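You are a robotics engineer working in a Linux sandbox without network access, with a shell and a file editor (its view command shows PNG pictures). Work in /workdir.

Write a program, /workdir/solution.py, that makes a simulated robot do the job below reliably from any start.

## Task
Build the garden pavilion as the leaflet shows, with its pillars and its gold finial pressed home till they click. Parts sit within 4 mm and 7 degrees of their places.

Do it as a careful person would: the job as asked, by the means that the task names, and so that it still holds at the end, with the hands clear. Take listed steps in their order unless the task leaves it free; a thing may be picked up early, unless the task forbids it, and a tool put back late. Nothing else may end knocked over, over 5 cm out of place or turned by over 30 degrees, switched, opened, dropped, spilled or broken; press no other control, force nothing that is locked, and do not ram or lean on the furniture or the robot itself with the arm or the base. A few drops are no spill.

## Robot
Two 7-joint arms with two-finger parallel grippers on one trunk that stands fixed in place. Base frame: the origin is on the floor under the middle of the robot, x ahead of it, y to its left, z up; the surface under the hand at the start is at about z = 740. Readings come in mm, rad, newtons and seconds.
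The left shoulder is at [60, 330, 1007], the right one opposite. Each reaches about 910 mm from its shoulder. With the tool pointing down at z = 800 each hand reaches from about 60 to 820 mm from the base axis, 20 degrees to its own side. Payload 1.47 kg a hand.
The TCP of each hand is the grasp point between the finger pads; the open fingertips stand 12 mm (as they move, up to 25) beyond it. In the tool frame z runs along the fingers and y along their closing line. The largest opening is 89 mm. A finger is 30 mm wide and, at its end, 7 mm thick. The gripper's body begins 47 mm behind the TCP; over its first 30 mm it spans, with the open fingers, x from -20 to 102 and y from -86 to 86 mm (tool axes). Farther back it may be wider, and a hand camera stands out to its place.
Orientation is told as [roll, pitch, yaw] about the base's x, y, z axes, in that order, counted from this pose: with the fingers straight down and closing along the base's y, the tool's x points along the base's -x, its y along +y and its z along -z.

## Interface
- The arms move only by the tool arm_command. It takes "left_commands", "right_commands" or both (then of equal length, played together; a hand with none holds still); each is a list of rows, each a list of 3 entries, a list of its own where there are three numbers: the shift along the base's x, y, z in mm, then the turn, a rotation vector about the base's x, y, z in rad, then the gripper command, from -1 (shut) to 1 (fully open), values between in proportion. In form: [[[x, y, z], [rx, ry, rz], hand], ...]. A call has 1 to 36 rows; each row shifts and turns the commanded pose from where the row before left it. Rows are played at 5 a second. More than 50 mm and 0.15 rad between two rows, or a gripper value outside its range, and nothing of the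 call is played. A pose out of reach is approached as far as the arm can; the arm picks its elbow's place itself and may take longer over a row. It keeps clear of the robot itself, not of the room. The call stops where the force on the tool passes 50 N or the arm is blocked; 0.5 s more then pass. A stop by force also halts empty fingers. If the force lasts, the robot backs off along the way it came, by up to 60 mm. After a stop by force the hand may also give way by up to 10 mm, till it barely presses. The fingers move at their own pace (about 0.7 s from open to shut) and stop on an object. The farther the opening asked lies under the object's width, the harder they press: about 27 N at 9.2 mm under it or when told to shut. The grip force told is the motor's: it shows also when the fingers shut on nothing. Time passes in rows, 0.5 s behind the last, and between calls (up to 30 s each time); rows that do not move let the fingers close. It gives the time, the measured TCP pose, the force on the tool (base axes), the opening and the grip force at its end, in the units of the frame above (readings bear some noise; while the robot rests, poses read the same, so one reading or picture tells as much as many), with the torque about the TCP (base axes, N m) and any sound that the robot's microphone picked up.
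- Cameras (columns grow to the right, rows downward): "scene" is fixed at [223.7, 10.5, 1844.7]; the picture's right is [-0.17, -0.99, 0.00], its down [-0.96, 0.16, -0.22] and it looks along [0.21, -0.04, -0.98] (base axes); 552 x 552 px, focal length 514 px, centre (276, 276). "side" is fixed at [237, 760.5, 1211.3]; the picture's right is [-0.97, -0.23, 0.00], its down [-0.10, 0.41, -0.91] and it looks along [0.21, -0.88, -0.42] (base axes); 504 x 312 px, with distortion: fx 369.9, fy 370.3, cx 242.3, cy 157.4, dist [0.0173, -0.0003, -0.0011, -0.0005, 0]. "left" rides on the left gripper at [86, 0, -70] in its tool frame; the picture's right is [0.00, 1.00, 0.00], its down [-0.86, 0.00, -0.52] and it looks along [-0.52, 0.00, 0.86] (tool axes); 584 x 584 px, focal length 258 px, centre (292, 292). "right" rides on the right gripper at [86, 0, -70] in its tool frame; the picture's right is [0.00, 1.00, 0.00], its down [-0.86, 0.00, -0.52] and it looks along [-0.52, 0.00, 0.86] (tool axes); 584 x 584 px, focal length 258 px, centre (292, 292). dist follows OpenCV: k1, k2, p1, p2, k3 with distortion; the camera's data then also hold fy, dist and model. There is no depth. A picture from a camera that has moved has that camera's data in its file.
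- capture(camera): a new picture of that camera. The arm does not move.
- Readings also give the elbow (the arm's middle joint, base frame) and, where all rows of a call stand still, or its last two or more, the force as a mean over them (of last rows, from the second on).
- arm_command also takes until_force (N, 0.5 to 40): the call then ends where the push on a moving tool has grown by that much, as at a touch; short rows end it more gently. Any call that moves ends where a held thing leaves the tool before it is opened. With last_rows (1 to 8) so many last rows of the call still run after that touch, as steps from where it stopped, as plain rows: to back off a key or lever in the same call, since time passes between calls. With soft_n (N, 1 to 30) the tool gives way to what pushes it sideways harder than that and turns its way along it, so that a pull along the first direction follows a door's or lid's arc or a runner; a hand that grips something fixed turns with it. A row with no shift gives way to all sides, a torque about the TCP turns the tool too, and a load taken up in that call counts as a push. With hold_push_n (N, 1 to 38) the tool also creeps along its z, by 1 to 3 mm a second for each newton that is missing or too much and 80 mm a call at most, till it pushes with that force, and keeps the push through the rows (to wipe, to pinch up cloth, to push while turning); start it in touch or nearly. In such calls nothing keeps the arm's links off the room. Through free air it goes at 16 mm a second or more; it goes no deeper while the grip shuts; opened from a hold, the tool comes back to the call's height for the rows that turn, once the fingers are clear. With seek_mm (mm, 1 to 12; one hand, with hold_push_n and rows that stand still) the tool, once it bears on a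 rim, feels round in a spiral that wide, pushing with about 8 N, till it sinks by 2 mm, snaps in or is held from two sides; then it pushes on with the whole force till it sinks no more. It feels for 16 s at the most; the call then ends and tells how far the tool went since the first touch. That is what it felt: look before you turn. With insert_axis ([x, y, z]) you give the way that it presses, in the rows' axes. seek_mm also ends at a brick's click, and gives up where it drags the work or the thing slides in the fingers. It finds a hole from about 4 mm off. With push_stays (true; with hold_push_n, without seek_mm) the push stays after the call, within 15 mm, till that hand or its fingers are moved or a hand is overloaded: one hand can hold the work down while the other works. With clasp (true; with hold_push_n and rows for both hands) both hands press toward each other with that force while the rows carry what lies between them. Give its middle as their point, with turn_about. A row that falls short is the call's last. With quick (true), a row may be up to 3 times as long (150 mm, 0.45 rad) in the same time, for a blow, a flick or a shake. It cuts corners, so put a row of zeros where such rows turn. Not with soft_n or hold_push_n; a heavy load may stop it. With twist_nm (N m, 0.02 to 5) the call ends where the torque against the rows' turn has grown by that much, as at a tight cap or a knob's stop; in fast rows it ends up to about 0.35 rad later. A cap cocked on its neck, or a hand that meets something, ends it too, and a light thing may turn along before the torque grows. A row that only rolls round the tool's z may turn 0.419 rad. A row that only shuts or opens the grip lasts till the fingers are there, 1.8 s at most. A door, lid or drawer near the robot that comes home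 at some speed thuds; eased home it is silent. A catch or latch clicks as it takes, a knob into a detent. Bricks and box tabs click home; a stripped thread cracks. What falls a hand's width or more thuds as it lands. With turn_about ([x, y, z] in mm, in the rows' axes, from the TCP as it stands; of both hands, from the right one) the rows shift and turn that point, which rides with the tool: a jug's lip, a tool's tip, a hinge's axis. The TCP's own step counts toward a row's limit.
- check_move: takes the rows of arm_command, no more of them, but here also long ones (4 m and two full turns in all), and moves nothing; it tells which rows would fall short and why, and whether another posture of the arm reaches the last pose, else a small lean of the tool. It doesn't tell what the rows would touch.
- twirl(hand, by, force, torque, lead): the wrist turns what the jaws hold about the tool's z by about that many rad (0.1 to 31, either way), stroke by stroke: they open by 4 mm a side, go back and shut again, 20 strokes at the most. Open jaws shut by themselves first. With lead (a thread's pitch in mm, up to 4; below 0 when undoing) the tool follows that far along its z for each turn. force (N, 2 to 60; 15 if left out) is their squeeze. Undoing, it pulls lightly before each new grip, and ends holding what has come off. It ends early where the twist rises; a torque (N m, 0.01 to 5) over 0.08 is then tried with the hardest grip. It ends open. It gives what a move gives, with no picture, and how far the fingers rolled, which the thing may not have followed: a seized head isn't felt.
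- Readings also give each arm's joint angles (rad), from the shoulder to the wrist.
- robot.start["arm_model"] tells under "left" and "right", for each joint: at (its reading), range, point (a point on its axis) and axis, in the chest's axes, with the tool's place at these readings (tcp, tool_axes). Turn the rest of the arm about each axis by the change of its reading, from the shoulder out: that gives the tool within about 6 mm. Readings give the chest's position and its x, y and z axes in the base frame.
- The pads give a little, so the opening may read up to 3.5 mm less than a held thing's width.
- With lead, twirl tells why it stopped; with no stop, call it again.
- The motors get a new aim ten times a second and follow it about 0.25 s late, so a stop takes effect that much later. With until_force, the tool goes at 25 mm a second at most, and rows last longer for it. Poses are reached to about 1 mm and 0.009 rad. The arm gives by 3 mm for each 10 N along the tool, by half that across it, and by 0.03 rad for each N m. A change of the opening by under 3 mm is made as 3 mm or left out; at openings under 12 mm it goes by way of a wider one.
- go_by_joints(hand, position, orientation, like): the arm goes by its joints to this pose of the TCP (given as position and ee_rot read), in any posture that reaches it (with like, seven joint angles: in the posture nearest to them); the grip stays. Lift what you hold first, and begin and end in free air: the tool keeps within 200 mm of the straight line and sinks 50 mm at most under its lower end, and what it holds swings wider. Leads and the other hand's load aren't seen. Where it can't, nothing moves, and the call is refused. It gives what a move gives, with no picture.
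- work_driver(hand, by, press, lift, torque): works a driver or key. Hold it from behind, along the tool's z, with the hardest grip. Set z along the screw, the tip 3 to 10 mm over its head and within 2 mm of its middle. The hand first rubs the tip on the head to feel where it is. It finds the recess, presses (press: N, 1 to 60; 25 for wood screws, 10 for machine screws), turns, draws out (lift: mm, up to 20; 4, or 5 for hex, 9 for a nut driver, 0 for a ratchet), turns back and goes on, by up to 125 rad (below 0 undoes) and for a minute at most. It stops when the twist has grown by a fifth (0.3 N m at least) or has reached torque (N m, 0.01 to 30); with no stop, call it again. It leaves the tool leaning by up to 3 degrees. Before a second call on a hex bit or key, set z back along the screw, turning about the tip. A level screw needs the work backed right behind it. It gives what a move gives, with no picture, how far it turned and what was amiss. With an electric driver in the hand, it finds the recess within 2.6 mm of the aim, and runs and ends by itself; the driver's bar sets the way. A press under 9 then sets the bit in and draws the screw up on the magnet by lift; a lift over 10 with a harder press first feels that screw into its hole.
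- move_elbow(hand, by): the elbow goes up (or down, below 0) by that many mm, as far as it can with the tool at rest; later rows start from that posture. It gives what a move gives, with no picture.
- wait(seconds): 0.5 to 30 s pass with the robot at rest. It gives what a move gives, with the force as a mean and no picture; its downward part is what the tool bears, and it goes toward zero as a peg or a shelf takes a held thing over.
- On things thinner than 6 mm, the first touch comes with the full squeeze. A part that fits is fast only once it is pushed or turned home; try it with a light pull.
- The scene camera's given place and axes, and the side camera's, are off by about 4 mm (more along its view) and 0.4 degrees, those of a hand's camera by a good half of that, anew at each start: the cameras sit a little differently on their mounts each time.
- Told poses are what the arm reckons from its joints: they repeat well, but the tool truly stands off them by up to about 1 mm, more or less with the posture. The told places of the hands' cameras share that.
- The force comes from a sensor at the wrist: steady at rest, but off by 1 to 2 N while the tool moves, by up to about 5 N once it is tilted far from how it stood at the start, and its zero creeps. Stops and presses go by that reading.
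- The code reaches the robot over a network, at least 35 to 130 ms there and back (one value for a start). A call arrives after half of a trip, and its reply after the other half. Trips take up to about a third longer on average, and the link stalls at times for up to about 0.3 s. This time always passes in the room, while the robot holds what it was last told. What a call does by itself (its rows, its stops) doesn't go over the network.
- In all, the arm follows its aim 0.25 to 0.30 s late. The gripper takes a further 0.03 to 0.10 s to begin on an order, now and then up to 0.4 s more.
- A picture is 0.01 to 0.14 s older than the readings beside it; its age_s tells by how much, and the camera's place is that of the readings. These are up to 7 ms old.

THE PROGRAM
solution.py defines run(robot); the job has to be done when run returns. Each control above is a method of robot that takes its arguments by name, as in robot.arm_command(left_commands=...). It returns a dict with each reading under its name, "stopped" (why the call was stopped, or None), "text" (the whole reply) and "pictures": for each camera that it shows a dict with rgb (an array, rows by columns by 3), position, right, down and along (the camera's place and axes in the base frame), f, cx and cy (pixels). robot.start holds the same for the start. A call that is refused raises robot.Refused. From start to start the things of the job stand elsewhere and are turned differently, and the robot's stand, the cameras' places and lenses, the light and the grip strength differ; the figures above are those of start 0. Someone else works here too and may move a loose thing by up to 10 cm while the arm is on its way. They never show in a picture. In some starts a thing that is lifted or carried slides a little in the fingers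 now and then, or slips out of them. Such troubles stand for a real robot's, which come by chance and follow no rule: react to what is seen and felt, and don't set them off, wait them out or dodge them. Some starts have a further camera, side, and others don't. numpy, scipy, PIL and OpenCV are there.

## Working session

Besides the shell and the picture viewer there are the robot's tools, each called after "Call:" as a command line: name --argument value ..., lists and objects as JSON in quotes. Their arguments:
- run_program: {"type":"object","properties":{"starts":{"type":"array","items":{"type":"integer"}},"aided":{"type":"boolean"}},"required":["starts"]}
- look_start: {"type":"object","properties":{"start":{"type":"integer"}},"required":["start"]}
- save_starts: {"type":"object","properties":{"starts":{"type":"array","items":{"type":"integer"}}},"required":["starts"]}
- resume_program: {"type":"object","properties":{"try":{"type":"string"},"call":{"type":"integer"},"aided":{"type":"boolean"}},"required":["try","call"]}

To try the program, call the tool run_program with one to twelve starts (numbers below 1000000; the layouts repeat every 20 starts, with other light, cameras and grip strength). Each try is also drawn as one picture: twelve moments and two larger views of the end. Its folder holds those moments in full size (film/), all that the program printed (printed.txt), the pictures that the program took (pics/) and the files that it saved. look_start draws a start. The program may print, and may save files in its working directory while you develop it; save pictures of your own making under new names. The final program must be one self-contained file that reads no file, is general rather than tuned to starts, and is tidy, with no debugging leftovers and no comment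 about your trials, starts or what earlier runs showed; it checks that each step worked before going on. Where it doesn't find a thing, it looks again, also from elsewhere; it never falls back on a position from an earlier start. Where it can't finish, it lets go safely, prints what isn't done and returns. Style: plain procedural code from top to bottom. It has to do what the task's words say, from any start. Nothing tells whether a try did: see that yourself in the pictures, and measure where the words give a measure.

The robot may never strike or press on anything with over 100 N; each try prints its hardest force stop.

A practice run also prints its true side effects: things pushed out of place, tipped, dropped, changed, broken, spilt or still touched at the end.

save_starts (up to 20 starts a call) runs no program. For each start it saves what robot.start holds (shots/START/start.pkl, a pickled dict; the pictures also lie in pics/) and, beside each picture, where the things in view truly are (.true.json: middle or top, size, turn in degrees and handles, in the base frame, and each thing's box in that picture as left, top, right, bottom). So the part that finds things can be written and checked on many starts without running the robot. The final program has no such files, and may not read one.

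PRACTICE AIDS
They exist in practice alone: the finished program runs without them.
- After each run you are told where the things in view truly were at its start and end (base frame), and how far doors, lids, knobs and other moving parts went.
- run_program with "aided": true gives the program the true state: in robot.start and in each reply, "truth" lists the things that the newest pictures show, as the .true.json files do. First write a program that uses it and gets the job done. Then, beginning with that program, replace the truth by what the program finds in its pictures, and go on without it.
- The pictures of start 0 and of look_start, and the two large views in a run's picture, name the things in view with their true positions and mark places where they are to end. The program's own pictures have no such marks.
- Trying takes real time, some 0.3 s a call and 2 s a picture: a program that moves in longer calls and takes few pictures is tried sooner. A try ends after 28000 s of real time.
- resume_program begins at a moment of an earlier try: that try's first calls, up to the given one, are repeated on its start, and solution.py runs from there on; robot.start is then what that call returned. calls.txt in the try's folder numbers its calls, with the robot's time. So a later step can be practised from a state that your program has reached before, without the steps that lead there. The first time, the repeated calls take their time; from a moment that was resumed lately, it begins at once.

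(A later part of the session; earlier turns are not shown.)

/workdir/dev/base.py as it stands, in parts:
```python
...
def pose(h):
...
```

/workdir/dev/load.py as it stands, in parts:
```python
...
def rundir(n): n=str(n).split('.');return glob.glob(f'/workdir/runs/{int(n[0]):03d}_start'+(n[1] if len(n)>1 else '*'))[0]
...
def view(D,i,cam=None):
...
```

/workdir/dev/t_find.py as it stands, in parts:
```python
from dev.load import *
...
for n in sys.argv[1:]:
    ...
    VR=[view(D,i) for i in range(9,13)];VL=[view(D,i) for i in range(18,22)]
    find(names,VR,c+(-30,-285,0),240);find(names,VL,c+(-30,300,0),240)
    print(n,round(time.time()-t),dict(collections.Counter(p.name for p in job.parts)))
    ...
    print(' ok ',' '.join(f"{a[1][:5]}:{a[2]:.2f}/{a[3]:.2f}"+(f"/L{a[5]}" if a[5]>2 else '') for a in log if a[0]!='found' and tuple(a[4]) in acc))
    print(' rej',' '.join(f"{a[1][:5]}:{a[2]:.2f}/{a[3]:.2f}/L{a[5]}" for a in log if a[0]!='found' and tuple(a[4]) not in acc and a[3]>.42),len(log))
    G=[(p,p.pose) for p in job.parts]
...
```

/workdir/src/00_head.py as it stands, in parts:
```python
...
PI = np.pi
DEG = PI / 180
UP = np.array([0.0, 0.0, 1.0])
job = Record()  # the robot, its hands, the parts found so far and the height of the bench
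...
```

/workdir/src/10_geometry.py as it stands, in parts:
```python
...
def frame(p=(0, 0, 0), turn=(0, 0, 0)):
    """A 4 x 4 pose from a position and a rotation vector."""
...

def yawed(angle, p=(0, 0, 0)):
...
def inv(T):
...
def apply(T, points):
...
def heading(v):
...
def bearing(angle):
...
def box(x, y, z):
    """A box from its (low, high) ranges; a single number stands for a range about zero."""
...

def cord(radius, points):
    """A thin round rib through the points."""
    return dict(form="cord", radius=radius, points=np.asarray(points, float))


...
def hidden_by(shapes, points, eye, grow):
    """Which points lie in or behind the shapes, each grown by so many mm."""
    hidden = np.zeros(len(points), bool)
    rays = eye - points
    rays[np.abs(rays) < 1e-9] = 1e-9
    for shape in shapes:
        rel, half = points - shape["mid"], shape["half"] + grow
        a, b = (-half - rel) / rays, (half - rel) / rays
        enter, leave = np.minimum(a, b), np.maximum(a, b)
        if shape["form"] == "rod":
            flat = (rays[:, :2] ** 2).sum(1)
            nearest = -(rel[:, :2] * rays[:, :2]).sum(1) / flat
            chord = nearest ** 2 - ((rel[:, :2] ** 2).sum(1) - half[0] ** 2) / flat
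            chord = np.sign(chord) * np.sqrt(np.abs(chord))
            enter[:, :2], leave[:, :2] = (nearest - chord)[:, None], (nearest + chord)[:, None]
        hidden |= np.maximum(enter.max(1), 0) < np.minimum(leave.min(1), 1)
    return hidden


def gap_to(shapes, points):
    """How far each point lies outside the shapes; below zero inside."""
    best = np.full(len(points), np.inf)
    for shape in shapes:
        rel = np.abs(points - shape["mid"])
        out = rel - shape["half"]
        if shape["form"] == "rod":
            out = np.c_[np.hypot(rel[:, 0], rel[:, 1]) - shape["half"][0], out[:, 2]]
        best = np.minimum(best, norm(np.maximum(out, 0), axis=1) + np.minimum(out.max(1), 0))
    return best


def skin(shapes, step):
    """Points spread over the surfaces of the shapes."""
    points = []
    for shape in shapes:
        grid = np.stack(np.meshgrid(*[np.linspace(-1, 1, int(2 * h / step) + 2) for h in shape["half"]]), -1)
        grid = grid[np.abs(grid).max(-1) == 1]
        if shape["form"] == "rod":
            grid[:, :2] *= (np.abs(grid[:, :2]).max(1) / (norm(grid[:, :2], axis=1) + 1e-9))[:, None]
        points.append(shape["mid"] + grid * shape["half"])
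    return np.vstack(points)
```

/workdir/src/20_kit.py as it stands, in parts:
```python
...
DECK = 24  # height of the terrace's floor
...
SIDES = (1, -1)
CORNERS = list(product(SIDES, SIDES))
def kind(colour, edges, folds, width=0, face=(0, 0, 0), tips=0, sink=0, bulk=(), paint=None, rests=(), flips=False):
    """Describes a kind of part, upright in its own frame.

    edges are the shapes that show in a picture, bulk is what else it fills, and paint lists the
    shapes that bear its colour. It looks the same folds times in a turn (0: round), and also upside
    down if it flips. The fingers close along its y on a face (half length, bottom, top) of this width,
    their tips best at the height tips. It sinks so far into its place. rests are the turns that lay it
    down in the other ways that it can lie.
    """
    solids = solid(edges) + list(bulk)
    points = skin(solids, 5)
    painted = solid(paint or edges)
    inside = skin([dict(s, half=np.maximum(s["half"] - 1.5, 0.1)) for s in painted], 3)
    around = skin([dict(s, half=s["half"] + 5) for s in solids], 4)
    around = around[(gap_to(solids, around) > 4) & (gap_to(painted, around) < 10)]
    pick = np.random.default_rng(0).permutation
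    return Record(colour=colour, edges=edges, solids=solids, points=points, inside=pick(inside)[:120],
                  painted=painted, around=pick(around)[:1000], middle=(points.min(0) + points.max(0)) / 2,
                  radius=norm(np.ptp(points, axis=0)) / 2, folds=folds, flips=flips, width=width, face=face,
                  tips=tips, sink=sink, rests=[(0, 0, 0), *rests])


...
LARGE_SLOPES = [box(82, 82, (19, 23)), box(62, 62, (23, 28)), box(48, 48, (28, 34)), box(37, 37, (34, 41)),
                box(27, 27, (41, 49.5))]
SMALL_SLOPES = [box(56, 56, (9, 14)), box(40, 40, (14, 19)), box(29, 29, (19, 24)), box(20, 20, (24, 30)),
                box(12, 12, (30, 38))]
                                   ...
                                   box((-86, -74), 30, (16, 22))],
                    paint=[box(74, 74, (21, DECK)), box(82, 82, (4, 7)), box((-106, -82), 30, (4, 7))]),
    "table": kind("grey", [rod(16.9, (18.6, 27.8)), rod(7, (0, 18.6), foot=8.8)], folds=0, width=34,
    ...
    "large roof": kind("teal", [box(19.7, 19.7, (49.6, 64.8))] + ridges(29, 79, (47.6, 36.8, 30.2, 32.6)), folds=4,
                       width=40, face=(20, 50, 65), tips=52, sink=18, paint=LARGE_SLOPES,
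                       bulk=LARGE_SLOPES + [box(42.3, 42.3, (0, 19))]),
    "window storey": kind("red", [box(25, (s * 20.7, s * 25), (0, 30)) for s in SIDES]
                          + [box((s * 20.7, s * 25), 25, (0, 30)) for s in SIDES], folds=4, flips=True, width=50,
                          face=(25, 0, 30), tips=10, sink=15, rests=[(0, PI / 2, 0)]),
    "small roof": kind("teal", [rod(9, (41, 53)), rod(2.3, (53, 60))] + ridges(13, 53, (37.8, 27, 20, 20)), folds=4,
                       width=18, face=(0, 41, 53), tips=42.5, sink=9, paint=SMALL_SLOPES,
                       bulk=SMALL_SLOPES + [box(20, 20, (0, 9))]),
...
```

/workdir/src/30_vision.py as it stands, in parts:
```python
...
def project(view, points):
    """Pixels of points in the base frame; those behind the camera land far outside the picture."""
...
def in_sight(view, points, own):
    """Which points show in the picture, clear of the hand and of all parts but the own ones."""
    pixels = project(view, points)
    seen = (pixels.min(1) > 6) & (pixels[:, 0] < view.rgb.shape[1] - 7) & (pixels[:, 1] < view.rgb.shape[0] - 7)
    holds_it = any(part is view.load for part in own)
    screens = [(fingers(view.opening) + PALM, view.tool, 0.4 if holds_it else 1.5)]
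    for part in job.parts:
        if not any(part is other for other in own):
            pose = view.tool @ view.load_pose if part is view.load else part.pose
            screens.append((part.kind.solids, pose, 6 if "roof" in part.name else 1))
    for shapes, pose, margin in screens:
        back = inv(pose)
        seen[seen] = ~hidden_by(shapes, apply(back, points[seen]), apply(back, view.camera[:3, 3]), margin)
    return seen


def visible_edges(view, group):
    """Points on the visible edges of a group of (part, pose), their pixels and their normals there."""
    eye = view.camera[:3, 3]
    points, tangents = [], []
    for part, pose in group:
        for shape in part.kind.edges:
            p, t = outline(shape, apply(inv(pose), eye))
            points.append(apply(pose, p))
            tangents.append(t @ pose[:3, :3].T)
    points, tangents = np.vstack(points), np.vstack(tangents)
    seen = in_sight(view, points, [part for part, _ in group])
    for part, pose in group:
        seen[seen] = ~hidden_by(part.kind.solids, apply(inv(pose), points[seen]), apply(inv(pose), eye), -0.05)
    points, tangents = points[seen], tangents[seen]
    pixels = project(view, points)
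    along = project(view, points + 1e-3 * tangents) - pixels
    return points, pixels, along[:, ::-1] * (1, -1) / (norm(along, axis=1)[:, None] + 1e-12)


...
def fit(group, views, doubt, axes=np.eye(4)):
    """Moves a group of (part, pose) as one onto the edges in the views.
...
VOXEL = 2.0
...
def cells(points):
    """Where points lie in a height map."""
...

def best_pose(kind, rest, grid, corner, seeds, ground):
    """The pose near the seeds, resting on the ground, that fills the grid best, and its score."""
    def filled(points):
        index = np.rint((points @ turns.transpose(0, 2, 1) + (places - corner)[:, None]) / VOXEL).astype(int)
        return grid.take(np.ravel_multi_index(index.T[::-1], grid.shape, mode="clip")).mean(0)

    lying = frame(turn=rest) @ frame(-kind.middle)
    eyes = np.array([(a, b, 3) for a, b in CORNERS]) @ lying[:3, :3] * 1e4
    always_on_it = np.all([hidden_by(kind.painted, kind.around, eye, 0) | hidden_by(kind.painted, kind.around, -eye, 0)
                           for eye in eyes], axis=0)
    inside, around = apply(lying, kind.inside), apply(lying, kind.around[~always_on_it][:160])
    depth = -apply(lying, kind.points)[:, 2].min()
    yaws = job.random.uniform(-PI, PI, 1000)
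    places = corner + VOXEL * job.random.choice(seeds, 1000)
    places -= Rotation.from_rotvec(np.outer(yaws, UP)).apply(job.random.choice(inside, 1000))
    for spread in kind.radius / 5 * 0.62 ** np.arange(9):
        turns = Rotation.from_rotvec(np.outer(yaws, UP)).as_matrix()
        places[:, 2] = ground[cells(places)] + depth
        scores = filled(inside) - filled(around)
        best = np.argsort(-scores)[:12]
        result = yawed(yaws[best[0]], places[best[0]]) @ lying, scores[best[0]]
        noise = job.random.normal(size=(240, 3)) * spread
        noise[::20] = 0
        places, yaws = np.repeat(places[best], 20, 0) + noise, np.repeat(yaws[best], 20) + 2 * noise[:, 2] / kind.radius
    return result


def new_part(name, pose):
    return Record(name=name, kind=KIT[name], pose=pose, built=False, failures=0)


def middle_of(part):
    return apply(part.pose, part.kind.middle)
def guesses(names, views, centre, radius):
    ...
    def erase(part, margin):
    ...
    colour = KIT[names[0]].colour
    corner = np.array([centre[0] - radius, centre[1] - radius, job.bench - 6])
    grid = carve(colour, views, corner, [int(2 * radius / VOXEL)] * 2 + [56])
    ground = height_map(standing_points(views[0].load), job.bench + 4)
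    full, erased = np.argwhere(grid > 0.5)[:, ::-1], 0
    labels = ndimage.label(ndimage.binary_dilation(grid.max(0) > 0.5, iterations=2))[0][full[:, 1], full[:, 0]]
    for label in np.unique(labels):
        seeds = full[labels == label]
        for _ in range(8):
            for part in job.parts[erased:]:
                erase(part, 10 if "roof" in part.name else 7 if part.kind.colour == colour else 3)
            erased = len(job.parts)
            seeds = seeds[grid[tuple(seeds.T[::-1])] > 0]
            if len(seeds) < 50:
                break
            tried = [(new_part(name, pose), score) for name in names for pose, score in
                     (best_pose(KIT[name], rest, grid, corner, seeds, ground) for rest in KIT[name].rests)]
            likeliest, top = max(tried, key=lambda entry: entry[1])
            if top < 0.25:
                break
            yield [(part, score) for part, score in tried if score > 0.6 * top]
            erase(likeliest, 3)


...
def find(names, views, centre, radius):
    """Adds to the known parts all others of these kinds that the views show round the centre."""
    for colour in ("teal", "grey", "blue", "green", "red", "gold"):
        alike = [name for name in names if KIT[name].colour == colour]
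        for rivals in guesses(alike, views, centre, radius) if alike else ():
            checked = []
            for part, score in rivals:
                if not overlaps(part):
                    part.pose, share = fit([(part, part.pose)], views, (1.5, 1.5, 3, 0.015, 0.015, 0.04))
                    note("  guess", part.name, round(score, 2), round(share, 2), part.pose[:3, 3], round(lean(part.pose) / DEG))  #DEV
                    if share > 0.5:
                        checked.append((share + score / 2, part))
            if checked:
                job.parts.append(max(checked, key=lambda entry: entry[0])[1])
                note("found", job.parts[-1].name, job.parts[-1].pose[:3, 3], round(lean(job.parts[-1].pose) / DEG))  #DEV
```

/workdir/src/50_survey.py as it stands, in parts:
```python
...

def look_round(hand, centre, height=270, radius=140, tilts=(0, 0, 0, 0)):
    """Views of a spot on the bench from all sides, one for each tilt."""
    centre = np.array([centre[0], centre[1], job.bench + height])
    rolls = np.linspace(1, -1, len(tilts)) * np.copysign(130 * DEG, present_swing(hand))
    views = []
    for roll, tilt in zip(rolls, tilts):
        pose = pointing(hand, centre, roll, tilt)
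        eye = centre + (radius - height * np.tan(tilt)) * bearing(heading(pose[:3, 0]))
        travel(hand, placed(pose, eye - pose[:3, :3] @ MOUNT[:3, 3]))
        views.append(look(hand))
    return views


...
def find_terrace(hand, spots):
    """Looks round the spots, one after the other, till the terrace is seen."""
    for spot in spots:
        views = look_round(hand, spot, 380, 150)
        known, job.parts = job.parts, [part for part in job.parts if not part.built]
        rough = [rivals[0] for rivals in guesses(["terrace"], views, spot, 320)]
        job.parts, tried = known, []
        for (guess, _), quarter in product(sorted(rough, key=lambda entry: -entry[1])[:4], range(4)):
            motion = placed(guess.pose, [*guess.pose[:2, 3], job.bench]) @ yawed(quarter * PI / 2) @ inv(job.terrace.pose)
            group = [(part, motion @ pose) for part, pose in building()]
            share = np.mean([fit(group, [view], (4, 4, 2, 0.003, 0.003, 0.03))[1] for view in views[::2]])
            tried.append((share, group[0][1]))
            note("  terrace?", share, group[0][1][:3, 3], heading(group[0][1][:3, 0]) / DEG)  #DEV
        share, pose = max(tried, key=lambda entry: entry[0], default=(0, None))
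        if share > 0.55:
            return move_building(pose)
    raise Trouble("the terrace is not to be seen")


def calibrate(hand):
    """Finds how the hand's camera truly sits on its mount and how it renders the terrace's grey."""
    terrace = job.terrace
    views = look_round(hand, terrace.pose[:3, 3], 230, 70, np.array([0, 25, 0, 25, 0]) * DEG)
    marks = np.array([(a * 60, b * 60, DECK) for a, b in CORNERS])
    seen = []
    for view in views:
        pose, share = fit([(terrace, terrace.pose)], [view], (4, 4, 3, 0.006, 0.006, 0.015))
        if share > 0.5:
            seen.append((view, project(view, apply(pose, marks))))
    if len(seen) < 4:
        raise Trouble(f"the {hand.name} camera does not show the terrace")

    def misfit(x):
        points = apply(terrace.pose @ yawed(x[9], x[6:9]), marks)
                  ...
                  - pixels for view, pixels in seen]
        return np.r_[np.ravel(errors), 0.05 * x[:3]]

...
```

View /workdir/pics/a.png

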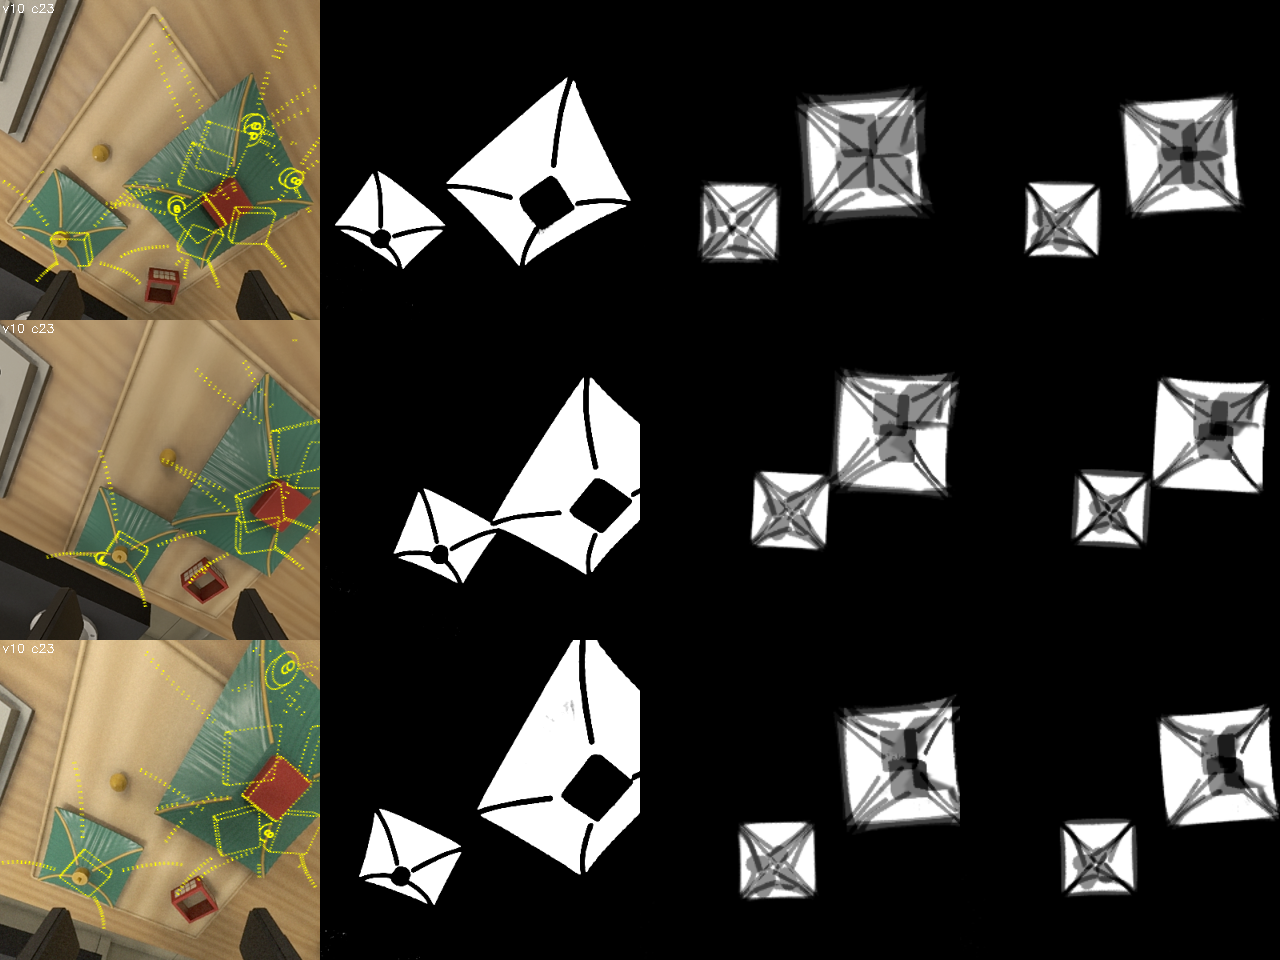

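```bash
cd /workdir && python3 - <<'EOF'
p='/workdir/src/10_geometry.py';s=open(p).read()
s=s.replace('''def cord(''','''def walls(inner, outer, z):
    """The four boxes of a square tube."""
    spans = [(inner, outer), (-outer, -inner)]
    return [box(outer, span, z) for span in spans] + [box(span, outer, z) for span in spans]


def cord(''')
open(p,'w').write(s)
p='/workdir/src/20_kit.py';s=open(p).read()
s=s.replace("paint=LARGE_SLOPES","paint=walls(72, 81, (23, 27))").replace("paint=SMALL_SLOPES","paint=walls(47, 55, (13, 17))")
s=s.replace('''[box(25, (s * 20.7, s * 25), (0, 30)) for s in SIDES]
                          + [box((s * 20.7, s * 25), 25, (0, 30)) for s in SIDES]''',"walls(20.7, 25, (0, 30))")
s=s.replace("paint=[box(74, 74, (21, DECK)), box(82, 82, (4, 7)), box((-106, -82), 30, (4, 7))])","paint=walls(70, 82, (0, 3)) + [box((-106, -82), 30, (0, 3))])")
open(p,'w').write(s)
p='/workdir/src/30_vision.py';s=open(p).read()
s=s.replace('''        for _ in range(8):
            for part in job.parts[erased:]:
                erase(part, 10 if "roof" in part.name else 7 if part.kind.colour == colour else 3)
            erased = len(job.parts)
            seeds = seeds[grid[tuple(seeds.T[::-1])] > 0]
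''','''        known, tries = len(job.parts), 0
        while tries < 2 + len(job.parts) - known:
            for part in job.parts[erased:]:
                erase(part, 12 if "roof" in part.name else 7 if part.kind.colour == colour else 3)
            erased, tries = len(job.parts), tries + 1
            seeds = seeds[grid[tuple(seeds.T[::-1])] > 0]
''')
s=s.replace('''            likeliest, top = max(tried, key=lambda entry: entry[1])
            if top < 0.25:
                break
            yield [(part, score) for part, score in tried if score > 0.6 * top]
            erase(likeliest, 3)
''','''            top = max(score for _, score in tried)
            if top < 0.28:
                break
            yield [(part, score) for part, score in tried if score > 0.7 * top]
''')
s=s.replace("if share > 0.5:\n                        checked","if share > 0.55:\n                        checked")
open(p,'w').write(s)
p='/workdir/src/50_survey.py';s=open(p).read()
s=s.replace('''def look_round(hand, centre, height=270, radius=140, tilts=(0, 0, 0, 0)):
    """Views of a spot on the bench from all sides, one for each tilt."""''','''def look_round(hand, centre, height=270, radius=140, tilts=(0, 0, 0, 0), aside=0):
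    """Views of a spot on the bench from all sides, one for each tilt, by turns to its left and right."""''')
s=s.replace('''bearing(heading(pose[:3, 0]))
''','''bearing(heading(pose[:3, 0])) + aside * pose[:3, 1]
        aside = -aside
''')
s=s.replace("230, 70, np.array([0, 25, 0, 25, 0]) * DEG)","240, 70, np.array([0, 25, 0, 0, 25, 0]) * DEG, 80)")
s=s.replace("return np.r_[np.ravel(errors), 0.05 * x[:3]]","return np.r_[np.ravel(errors), 0.1 * x[:3], 50 * x[3:6]]")
s=s.replace("if len(seen) < 4:","if len(seen) < 5:")
open(p,'w').write(s)
# offline: recalibrate with strong priors
p='/workdir/dev/t_find.py';s=open(p).read()
s=s.replace("    find(names,VR,c+(-30,-285,0),240);find(names,VL,c+(-30,300,0),240)",'''    if n.startswith('8.'):
      for idx,W in((range(0,9),VR),(range(13,18),VL)):
        T0=[F for F in D['fits'] if F['views']==[idx[-1]]][0]['result'];V=[view(D,i) for i in idx];P=[fit([(job.terrace,T0)],[v],(4,4,3,.006,.006,.015))[0] for v in V]
        marks=np.array([(a*60,b*60,DECK) for a,b in CORNERS])
        def mis(x):
            pts=apply(T0@frame(x[6:9],x[9:12]),marks)
            return np.r_[np.ravel([project(Record(camera=v.camera@frame(x[:3],x[3:6]),f=v.f,centre=v.centre),pts)-project(v,apply(p,marks)) for v,p in zip(V,P)]),.15*x[:3],100*x[3:6]]
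        x=least_squares(mis,np.zeros(12),x_scale='jac').x
        import re
        l=[l for l in open(rundir(n)+'/log.txt') if 'calibrated '+W[0].hand.name in l][0];o=np.array(re.findall(r'-?\\d+\\.\\d*',l),float)
        for w in W: w.camera=w.camera@inv(frame(o[:3],o[3:6]/1e3))@frame(x[:3],x[3:6])
    t=time.time()
    find(names,VR,c+(-30,-285,0),280);find(names,VL,c+(-30,300,0),280)''')
open(p,'w').write(s)
EOF
export OMP_NUM_THREADS=1 OPENBLAS_NUM_THREADS=1; sed -i 's/a\[3\]>.42/a[3]>.5/' dev/t_find.py
python3 dev/t_find.py 8.2 8.3 8.12 > /tmp/o1 & python3 dev/t_find.py 8.13 8.17 8.18; wait; cat /tmp/o1
```

```text
8.13 32 {'terrace': 1, 'small roof': 1, 'large roof': 1, 'railing': 4, 'window storey': 1, 'finial': 1, 'table': 1, 'blue beam': 2, 'green beam': 2, 'pillar': 4, 'capital': 4}
 ok  small:0.43/0.96 large:0.46/0.93 raili:0.32/0.61/L90 windo:0.57/0.88 finia:0.87/0.91 table:0.72/0.91 blue :0.77/0.97 blue :0.77/0.98 green:0.74/0.95 green:0.77/0.98 pilla:0.72/0.78 pilla:0.83/0.83 pilla:0.72/0.81 raili:0.44/0.93 raili:0.46/0.91 pilla:0.77/0.79 raili:0.41/0.86 capit:0.88/0.94 capit:0.91/0.94 capit:0.77/0.90 capit:0.86/0.93
 rej large:0.45/0.93/L0 capit:0.86/0.53/L1 capit:0.84/0.51/L180 blue :0.75/0.65/L91 blue :0.83/0.61/L90 green:0.74/0.54/L91 green:0.81/0.55/L90 capit:0.83/0.51/L180 capit:0.89/0.51/L180 capit:0.88/0.51/L180 110
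8.17 36 {'terrace': 1, 'large roof': 1, 'small roof': 1, 'railing': 4, 'window storey': 1, 'finial': 1, 'table': 1, 'blue beam': 2, 'green beam': 2, 'pillar': 4, 'capital': 4}
 ok  large:0.47/0.96 small:0.43/0.95 raili:0.59/0.67/L90 windo:0.59/0.85 finia:0.87/0.86 table:0.69/0.89 blue :0.71/0.99 blue :0.69/0.98 green:0.76/0.99 green:0.75/0.99 pilla:0.83/0.85 pilla:0.86/0.81 pilla:0.78/0.79 raili:0.41/0.90 raili:0.44/0.89 raili:0.34/0.62 pilla:0.68/0.81 capit:0.93/0.96 capit:0.93/0.94 capit:0.85/0.93 capit:0.61/0.90
 rej small:0.43/0.95/L0 capit:0.88/0.54/L0 capit:0.87/0.53/L180 table:0.41/0.52/L180 blue :0.80/0.60/L90 green:0.78/0.66/L90 green:0.82/0.60/L89 capit:0.88/0.56/L180 capit:0.89/0.59/L180 capit:0.81/0.56/L180 137
8.18 26 {'terrace': 1, 'large roof': 1, 'small roof': 1, 'railing': 4, 'window storey': 1, 'finial': 1, 'table': 1, 'blue beam': 2, 'green beam': 2, 'pillar': 4, 'capital': 4}
 ok  large:0.47/0.92 small:0.42/0.93 raili:0.38/0.58/L91 windo:0.56/0.83 finia:0.90/0.82 table:0.69/0.89 blue :0.78/0.98 blue :0.60/0.58 green:0.75/0.98 green:0.78/0.98 pilla:0.72/0.69 pilla:0.75/0.72 pilla:0.73/0.71 raili:0.43/0.80 raili:0.45/0.85 pilla:0.73/0.72 raili:0.39/0.89 capit:0.80/0.94 capit:0.91/0.93 capit:0.84/0.92 capit:0.69/0.93
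 rej capit:0.87/0.53/L1 capit:0.84/0.54/L180 blue :0.80/0.59/L89 capit:0.76/0.53/L180 capit:0.87/0.53/L180 capit:0.79/0.54/L180 115
8.2 32 {'terrace': 1, 'railing': 4, 'window storey': 1, 'finial': 1, 'table': 1, 'blue beam': 2, 'green beam': 2, 'pillar': 4, 'capital': 4}
 ok  raili:0.48/0.67/L89 windo:0.63/0.88 finia:0.89/0.88 table:0.74/0.86 blue :0.78/0.97 blue :0.75/0.98 green:0.75/0.95 green:0.79/0.96 pilla:0.80/0.84 pilla:0.84/0.84 pilla:0.75/0.81 raili:0.40/0.85 raili:0.43/0.89 raili:0.45/0.85 pilla:0.69/0.80 capit:0.93/0.92 capit:0.93/0.90 capit:0.67/0.87 capit:0.56/0.92
 rej small:0.30/0.53/L1 small:0.29/0.54/L0 capit:0.89/0.54/L1 capit:0.86/0.58/L180 blue :0.81/0.54/L89 blue :0.80/0.52/L91 blue :0.80/0.52/L91 green:0.77/0.62/L91 green:0.81/0.64/L89 capit:0.90/0.53/L180 131
8.3 24 {'terrace': 1, 'small roof': 1, 'large roof': 1, 'window storey': 1, 'finial': 1, 'table': 1, 'blue beam': 2, 'green beam': 2, 'pillar': 4, 'railing': 3, 'capital': 4}
 ok  small:0.43/0.96 large:0.42/0.93 windo:0.57/0.85 finia:0.88/0.85 table:0.66/0.90 blue :0.78/0.98 blue :0.68/0.99 green:0.77/0.97 green:0.73/0.97 pilla:0.60/0.75 pilla:0.79/0.79 pilla:0.76/0.81 raili:0.42/0.86 raili:0.45/0.86 raili:0.49/0.91 pilla:0.86/0.77 capit:0.68/0.96 capit:0.81/0.92 capit:0.59/0.93 capit:0.88/0.89
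 rej large:0.44/0.93/L0 raili:0.39/0.51/L90 capit:0.88/0.52/L1 capit:0.85/0.54/L180 blue :0.81/0.61/L89 blue :0.80/0.52/L91 green:0.77/0.63/L90 green:0.81/0.63/L89 capit:0.64/0.55/L180 capit:0.78/0.59/L180 capit:0.55/0.55/L180 capit:0.89/0.51/L179 104
8.12 34 {'terrace': 1, 'large roof': 1, 'small roof': 1, 'window storey': 1, 'finial': 1, 'table': 2, 'blue beam': 2, 'green beam': 2, 'pillar': 4, 'railing': 4, 'capital': 4}
 ok  large:0.48/0.97 small:0.41/0.94 windo:0.56/0.86 finia:0.88/0.85 table:0.72/0.92 table:0.42/0.60 blue :0.73/0.99 blue :0.77/0.99 green:0.75/0.98 green:0.78/0.98 pilla:0.44/0.83 raili:0.30/0.55 pilla:0.66/0.92 pilla:0.81/0.85 raili:0.44/0.93 raili:0.47/0.91 pilla:0.79/0.88 raili:0.49/0.91 capit:0.80/0.93 capit:0.92/0.93 capit:0.77/0.95 capit:0.88/0.96
 rej blue :0.77/0.60/L90 blue :0.81/0.57/L90 green:0.73/0.56/L90 green:0.62/0.52/L89 raili:0.30/0.53/L1 capit:0.75/0.52/L83 capit:0.78/0.64/L180 capit:0.83/0.51/L83 capit:0.89/0.60/L180 capit:0.66/0.56/L82 capit:0.74/0.61/L180 finia:0.68/0.56/L1 capit:0.89/0.66/L179 136
```

```bash
cd /workdir && python3 - <<'EOF'
p='/workdir/src/20_kit.py';s=open(p).read()
s=s.replace("painted=painted, around=pick(around)[:1000],","around=pick(around)[:1000],").replace("pick(inside)[:120]","pick(inside)[:100]")
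open(p,'w').write(s)
p='/workdir/src/30_vision.py';s=open(p).read()
i=s.index("def best_pose(");j=s.index("def new_part")
s=s[:i]+'''def best_pose(kind, rest, grid, corner, seeds, ground):
    """The pose near the seeds, resting on the ground, that fills the grid best, and its score."""
    lying = frame(turn=rest) @ frame(-kind.middle)
    eyes = np.array([(a, b, 3) for a, b in CORNERS]) @ lying[:3, :3] * 1e4
    always_on_it = np.all([hidden_by(kind.solids, kind.around, eye, 0) | hidden_by(kind.solids, kind.around, -eye, 0)
                           for eye in eyes], axis=0)
    inside, around = apply(lying, kind.inside), apply(lying, kind.around[~always_on_it][:120])
    depth = -apply(lying, kind.points)[:, 2].min()

    def filled(points, trials):
        x, y, yaw = trials.T[..., None]
        flat = x + 1j * y + np.exp(1j * yaw) * (points @ (1, 1j, 0))
        places = ground[cells(trials)][:, None] + depth + points[:, 2], flat.imag, flat.real
        index = [((place - origin) / VOXEL + 0.5).astype(int) for place, origin in zip(places, corner[::-1])]
        return grid.take(np.ravel_multi_index(index, grid.shape, mode="clip")).mean(1)

    trials = corner + VOXEL * job.random.choice(seeds, 1200)
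    yaws = job.random.uniform(-PI, PI, 1200)
    trials -= Rotation.from_rotvec(np.outer(yaws, UP)).apply(job.random.choice(inside, 1200))
    trials[:, 2] = yaws
    scores = filled(inside, trials) - filled(around, trials)
    for k, kept in enumerate((40, 30, 20, 12, 8, 6, 4, 3, 2, 1)):
        noise = job.random.normal(size=(kept, 16, 3)) * 0.7 ** k * (kind.radius / 6, kind.radius / 6, 0.2)
        noise[:, 0] = 0
        trials = (trials[np.argsort(-scores)[:kept], None] + noise).reshape(-1, 3)
        scores = (filled(inside, trials) - filled(around, trials)).reshape(kept, 16)
        trials, scores = trials[16 * np.arange(kept) + scores.argmax(1)], scores.max(1)
    x, y, yaw = trials[0]
    return yawed(yaw, (x, y, ground[cells(trials)][0] + depth)) @ lying, scores[0]


'''+s[j:]
s=s.replace("if share > 0.55:\n                        checked","if share > 0.6:\n                        checked")
open(p,'w').write(s)
EOF
export OMP_NUM_THREADS=1 OPENBLAS_NUM_THREADS=1; sed -i 's/a\[3\]>.5/a[3]>.6/' dev/t_find.py
python3 dev/t_find.py 8.2 8.3 8.12 > /tmp/o1 & python3 -m cProfile -o /tmp/prof dev/t_find.py 8.13 8.17 8.18; wait; cat /tmp/o1; python3 -c "
import pstats;pstats.Stats('/tmp/prof').sort_stats('cumtime').print_stats(16)" | tail -20 | cut -c1-130
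```

```text
8.13 31 {'terrace': 1, 'small roof': 1, 'large roof': 1, 'railing': 4, 'window storey': 1, 'finial': 1, 'table': 1, 'blue beam': 2, 'green beam': 2, 'pillar': 4, 'capital': 4}
 ok  small:0.78/0.96 large:0.82/0.93 raili:0.42/0.61/L90 windo:0.58/0.88 finia:0.88/0.91 table:0.73/0.91 blue :0.77/0.97 blue :0.75/0.98 green:0.75/0.96 green:0.79/0.98 pilla:0.72/0.77 pilla:0.86/0.84 pilla:0.73/0.82 raili:0.43/0.93 raili:0.45/0.91 pilla:0.72/0.78 raili:0.42/0.86 capit:0.88/0.94 capit:0.92/0.94 capit:0.77/0.91 capit:0.86/0.94
 rej large:0.82/0.93/L0 blue :0.80/0.66/L89 blue :0.82/0.61/L90 120
8.17 30 {'terrace': 1, 'large roof': 1, 'small roof': 1, 'railing': 4, 'window storey': 1, 'finial': 1, 'table': 1, 'blue beam': 2, 'green beam': 2, 'pillar': 4, 'capital': 4}
 ok  large:0.83/0.96 small:0.80/0.95 raili:0.61/0.67/L90 windo:0.56/0.84 finia:0.86/0.86 table:0.68/0.89 blue :0.72/0.99 blue :0.69/0.98 green:0.78/0.99 green:0.75/0.99 pilla:0.82/0.85 pilla:0.86/0.82 pilla:0.71/0.79 raili:0.43/0.89 raili:0.41/0.90 raili:0.40/0.88 pilla:0.71/0.81 capit:0.93/0.96 capit:0.93/0.94 capit:0.85/0.93 capit:0.62/0.90
 rej small:0.81/0.95/L0 green:0.78/0.66/L90 140
8.18 25 {'terrace': 1, 'large roof': 1, 'small roof': 1, 'window storey': 1, 'finial': 1, 'table': 1, 'blue beam': 2, 'green beam': 2, 'pillar': 4, 'railing': 3, 'capital': 4}
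 ok  large:0.82/0.93 small:0.67/0.94 windo:0.56/0.84 finia:0.90/0.82 table:0.68/0.88 blue :0.78/0.98 blue :0.76/0.98 green:0.76/0.98 green:0.75/0.99 pilla:0.74/0.68 pilla:0.76/0.72 pilla:0.72/0.71 raili:0.42/0.80 raili:0.44/0.86 pilla:0.73/0.73 raili:0.40/0.89 capit:0.80/0.94 capit:0.91/0.94 capit:0.84/0.93 capit:0.70/0.93
 rej  121
8.2 33 {'terrace': 1, 'small roof': 1, 'large roof': 1, 'railing': 4, 'window storey': 1, 'finial': 1, 'table': 1, 'blue beam': 2, 'green beam': 2, 'pillar': 4, 'capital': 4}
 ok  small:0.80/0.93 large:0.80/0.93 raili:0.57/0.61/L90 windo:0.65/0.88 finia:0.89/0.87 table:0.74/0.87 blue :0.78/0.97 blue :0.75/0.99 green:0.77/0.95 green:0.79/0.96 pilla:0.80/0.84 pilla:0.84/0.84 pilla:0.75/0.82 raili:0.40/0.85 raili:0.43/0.90 raili:0.32/0.62 pilla:0.67/0.80 capit:0.93/0.92 capit:0.93/0.90 capit:0.67/0.89 capit:0.54/0.92
 rej large:0.81/0.93/L0 green:0.77/0.62/L91 124
8.3 21 {'terrace': 1, 'small roof': 1, 'large roof': 1, 'window storey': 1, 'finial': 1, 'table': 1, 'blue beam': 2, 'green beam': 2, 'pillar': 4, 'railing': 3, 'capital': 4}
 ok  small:0.78/0.96 large:0.83/0.93 windo:0.58/0.85 finia:0.89/0.85 table:0.66/0.90 blue :0.79/0.98 blue :0.72/0.98 green:0.78/0.97 green:0.75/0.97 pilla:0.64/0.74 pilla:0.79/0.80 pilla:0.77/0.81 raili:0.41/0.86 raili:0.43/0.86 raili:0.47/0.91 pilla:0.85/0.78 capit:0.67/0.95 capit:0.81/0.91 capit:0.59/0.93 capit:0.87/0.89
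 rej large:0.84/0.93/L0 blue :0.80/0.63/L89 green:0.78/0.63/L90 green:0.81/0.63/L89 102
8.12 25 {'terrace': 1, 'large roof': 1, 'small roof': 1, 'window storey': 1, 'finial': 1, 'table': 1, 'blue beam': 2, 'green beam': 2, 'pillar': 4, 'railing': 3, 'capital': 4}
 ok  large:0.80/0.96 small:0.79/0.94 windo:0.56/0.86 finia:0.88/0.84 table:0.72/0.91 blue :0.74/0.99 blue :0.61/0.61 green:0.75/0.98 green:0.78/0.98 pilla:0.38/0.83 pilla:0.81/0.86 pilla:0.81/0.86 raili:0.45/0.93 raili:0.48/0.91 pilla:0.78/0.88 raili:0.47/0.91 capit:0.80/0.93 capit:0.93/0.93 capit:0.76/0.94 capit:0.88/0.96
 rej small:0.79/0.93/L0 green:0.81/0.63/L89 capit:0.78/0.62/L180 capit:0.89/0.62/L180 capit:0.89/0.64/L179 142

   ncalls  tottime  percall  cumtime  percall filename:lineno(function)
    535/1    0.007    0.000   95.110   95.110 {built-in method builtins.exec}
        1    0.005    0.005   95.110   95.110 dev/t_find.py:1(<module>)
        6    0.009    0.001   85.717   14.286 /workdir/src/30_vision.py:291(find)
      361    0.230    0.001   52.819    0.146 /workdir/src/30_vision.py:117(fit)
     7904    0.559    0.000   38.664    0.005 /workdir/src/30_vision.py:46(visible_edges)
      177    0.391    0.002   38.050    0.215 /workdir/src/30_vision.py:255(guesses)
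    89928   14.190    0.000   30.045    0.000 /workdir/src/10_geometry.py:138(hidden_by)
     7904    0.872    0.000   25.102    0.003 /workdir/src/30_vision.py:30(in_sight)
     1238    0.006    0.000   19.664    0.016 /workdir/src/30_vision.py:279(<genexpr>)
      851    0.708    0.001   19.658    0.023 /workdir/src/30_vision.py:216(best_pose)
  1960526   17.606    0.000   17.606    0.000 {method 'reduce' of 'numpy.ufunc' objects}
       36    0.945    0.026   15.456    0.429 /workdir/src/30_vision.py:183(carve)
    18722    9.991    0.001   13.247    0.001 /workdir/src/30_vision.py:225(filled)
     8064   12.094    0.001   12.094    0.001 {warpPerspective}
    25164    2.172    0.000    8.725    0.000 /workdir/src/10_geometry.py:94(outline)
   591209    0.285    0.000    7.073    0.000 {method 'max' of 'numpy.ndarray' objects}
```

```bash
cd /workdir && python3 - <<'EOF'
p='/workdir/src/30_vision.py';s=open(p).read()
s=s.replace('''        noise = job.random.normal(size=(kept, 16, 3)) * 0.7 ** k * (kind.radius / 6, kind.radius / 6, 0.2)
        noise[:, 0] = 0
        trials = (trials[np.argsort(-scores)[:kept], None] + noise).reshape(-1, 3)
''','''        trials = np.repeat(trials[np.argsort(-scores)[:kept]], 16, 0)
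        noise = job.random.normal(size=trials.shape) * job.random.integers(2, size=trials.shape) * 0.75 ** k
        noise[::16] = 0
        trials += Rotation.from_rotvec(trials * UP).apply(noise * (kind.radius / 4, kind.radius / 8, 0.15))
''')
s=s.replace('''    for part in job.parts:
        if not any(part is other for other in own):
            pose = view.tool @ view.load_pose if part is view.load else part.pose
            screens.append((part.kind.solids, pose, 6 if "roof" in part.name else 1))
''','''    eye = view.camera[:3, 3]
    rays = (points - eye) / norm(points - eye, axis=1)[:, None]
    for part in job.parts:
        pose = view.tool @ view.load_pose if part is view.load else part.pose
        middle = apply(pose, part.kind.middle) - eye
        in_line = middle @ middle - (rays @ middle).max() ** 2 < (part.kind.radius + 6) ** 2
        if in_line and not any(part is other for other in own):
            screens.append((part.kind.solids, pose, 6 if "roof" in part.name else 1))
''').replace("apply(back, view.camera[:3, 3]), margin)","apply(back, eye), margin)")
open(p,'w').write(s)
p='/workdir/src/10_geometry.py';s=open(p).read()
i=s.index("    hidden = np.zeros(len(points), bool)");j=s.index("def skin(")
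s=s[:i]+'''    hidden = np.zeros(len(points), bool)
    points = points.T.copy()
    rays = eye[:, None] - points
    rays[np.abs(rays) < 1e-9] = 1e-9
    for shape in shapes:
        rel, half = points - shape["mid"][:, None], shape["half"][:, None] + grow
        a, b = (-half - rel) / rays, (half - rel) / rays
        enter, leave = np.minimum(a, b), np.maximum(a, b)
        if shape["form"] == "rod":
            flat = (rays[:2] ** 2).sum(0)
            nearest = -(rel[:2] * rays[:2]).sum(0) / flat
            chord = nearest ** 2 - ((rel[:2] ** 2).sum(0) - half[0] ** 2) / flat
            chord = np.sign(chord) * np.sqrt(np.abs(chord))
            enter[:2], leave[:2] = nearest - chord, nearest + chord
        hidden |= np.maximum(enter.max(0), 0) < np.minimum(leave.min(0), 1)
    return hidden


def gap_to(shapes, points):
    """How far each point lies outside the shapes; below zero inside."""
    best, points = np.full(len(points), np.inf), points.T.copy()
    for shape in shapes:
        rel = np.abs(points - shape["mid"][:, None])
        out = rel - shape["half"][:, None]
        if shape["form"] == "rod":
            out = np.array([norm(rel[:2], axis=0) - shape["half"][0], out[2]])
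        best = np.minimum(best, norm(np.maximum(out, 0), axis=0) + np.minimum(out.max(0), 0))
    return best


'''+s[j:]
open(p,'w').write(s)
EOF
export OMP_NUM_THREADS=1 OPENBLAS_NUM_THREADS=1
python3 dev/t_find.py 8.2 8.3 8.12 > /tmp/o1 & python3 dev/t_find.py 8.13 8.17 8.18 >/tmp/o2; wait; cat /tmp/o1 /tmp/o2 | grep -v rej | sed -E 's/[a-z ]{5}:0\.[0-9]+\/0\.[89][0-9] ?//g'
```

```text
8.2 15 {'terrace': 1, 'large roof': 1, 'small roof': 1, 'railing': 4, 'window storey': 1, 'finial': 1, 'table': 1, 'blue beam': 2, 'green beam': 2, 'pillar': 4, 'capital': 4}
 ok  raili:0.57/0.67/L90 
8.3 13 {'terrace': 1, 'large roof': 1, 'small roof': 1, 'window storey': 1, 'finial': 1, 'table': 1, 'blue beam': 2, 'green beam': 2, 'pillar': 4, 'railing': 3, 'capital': 4}
 ok  pilla:0.64/0.75 pilla:0.87/0.77 
8.12 15 {'terrace': 1, 'large roof': 1, 'small roof': 1, 'window storey': 1, 'finial': 1, 'table': 2, 'blue beam': 2, 'green beam': 2, 'pillar': 4, 'railing': 3, 'capital': 4}
 ok  table:0.43/0.62 
8.13 13 {'terrace': 1, 'large roof': 1, 'small roof': 1, 'railing': 4, 'window storey': 1, 'finial': 1, 'table': 1, 'blue beam': 2, 'green beam': 2, 'pillar': 4, 'capital': 4}
 ok  raili:0.42/0.61/L90 pilla:0.73/0.77 pilla:0.77/0.79 
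8.17 16 {'terrace': 1, 'large roof': 1, 'small roof': 1, 'railing': 4, 'window storey': 1, 'finial': 1, 'table': 1, 'blue beam': 2, 'green beam': 2, 'pillar': 4, 'capital': 4}
 ok  raili:0.61/0.66/L90 
8.18 13 {'terrace': 1, 'large roof': 1, 'small roof': 1, 'window storey': 1, 'finial': 1, 'table': 1, 'blue beam': 2, 'green beam': 2, 'pillar': 4, 'railing': 3, 'capital': 4}
 ok  pilla:0.75/0.67 pilla:0.78/0.71 pilla:0.73/0.71 pilla:0.74/0.72 
```

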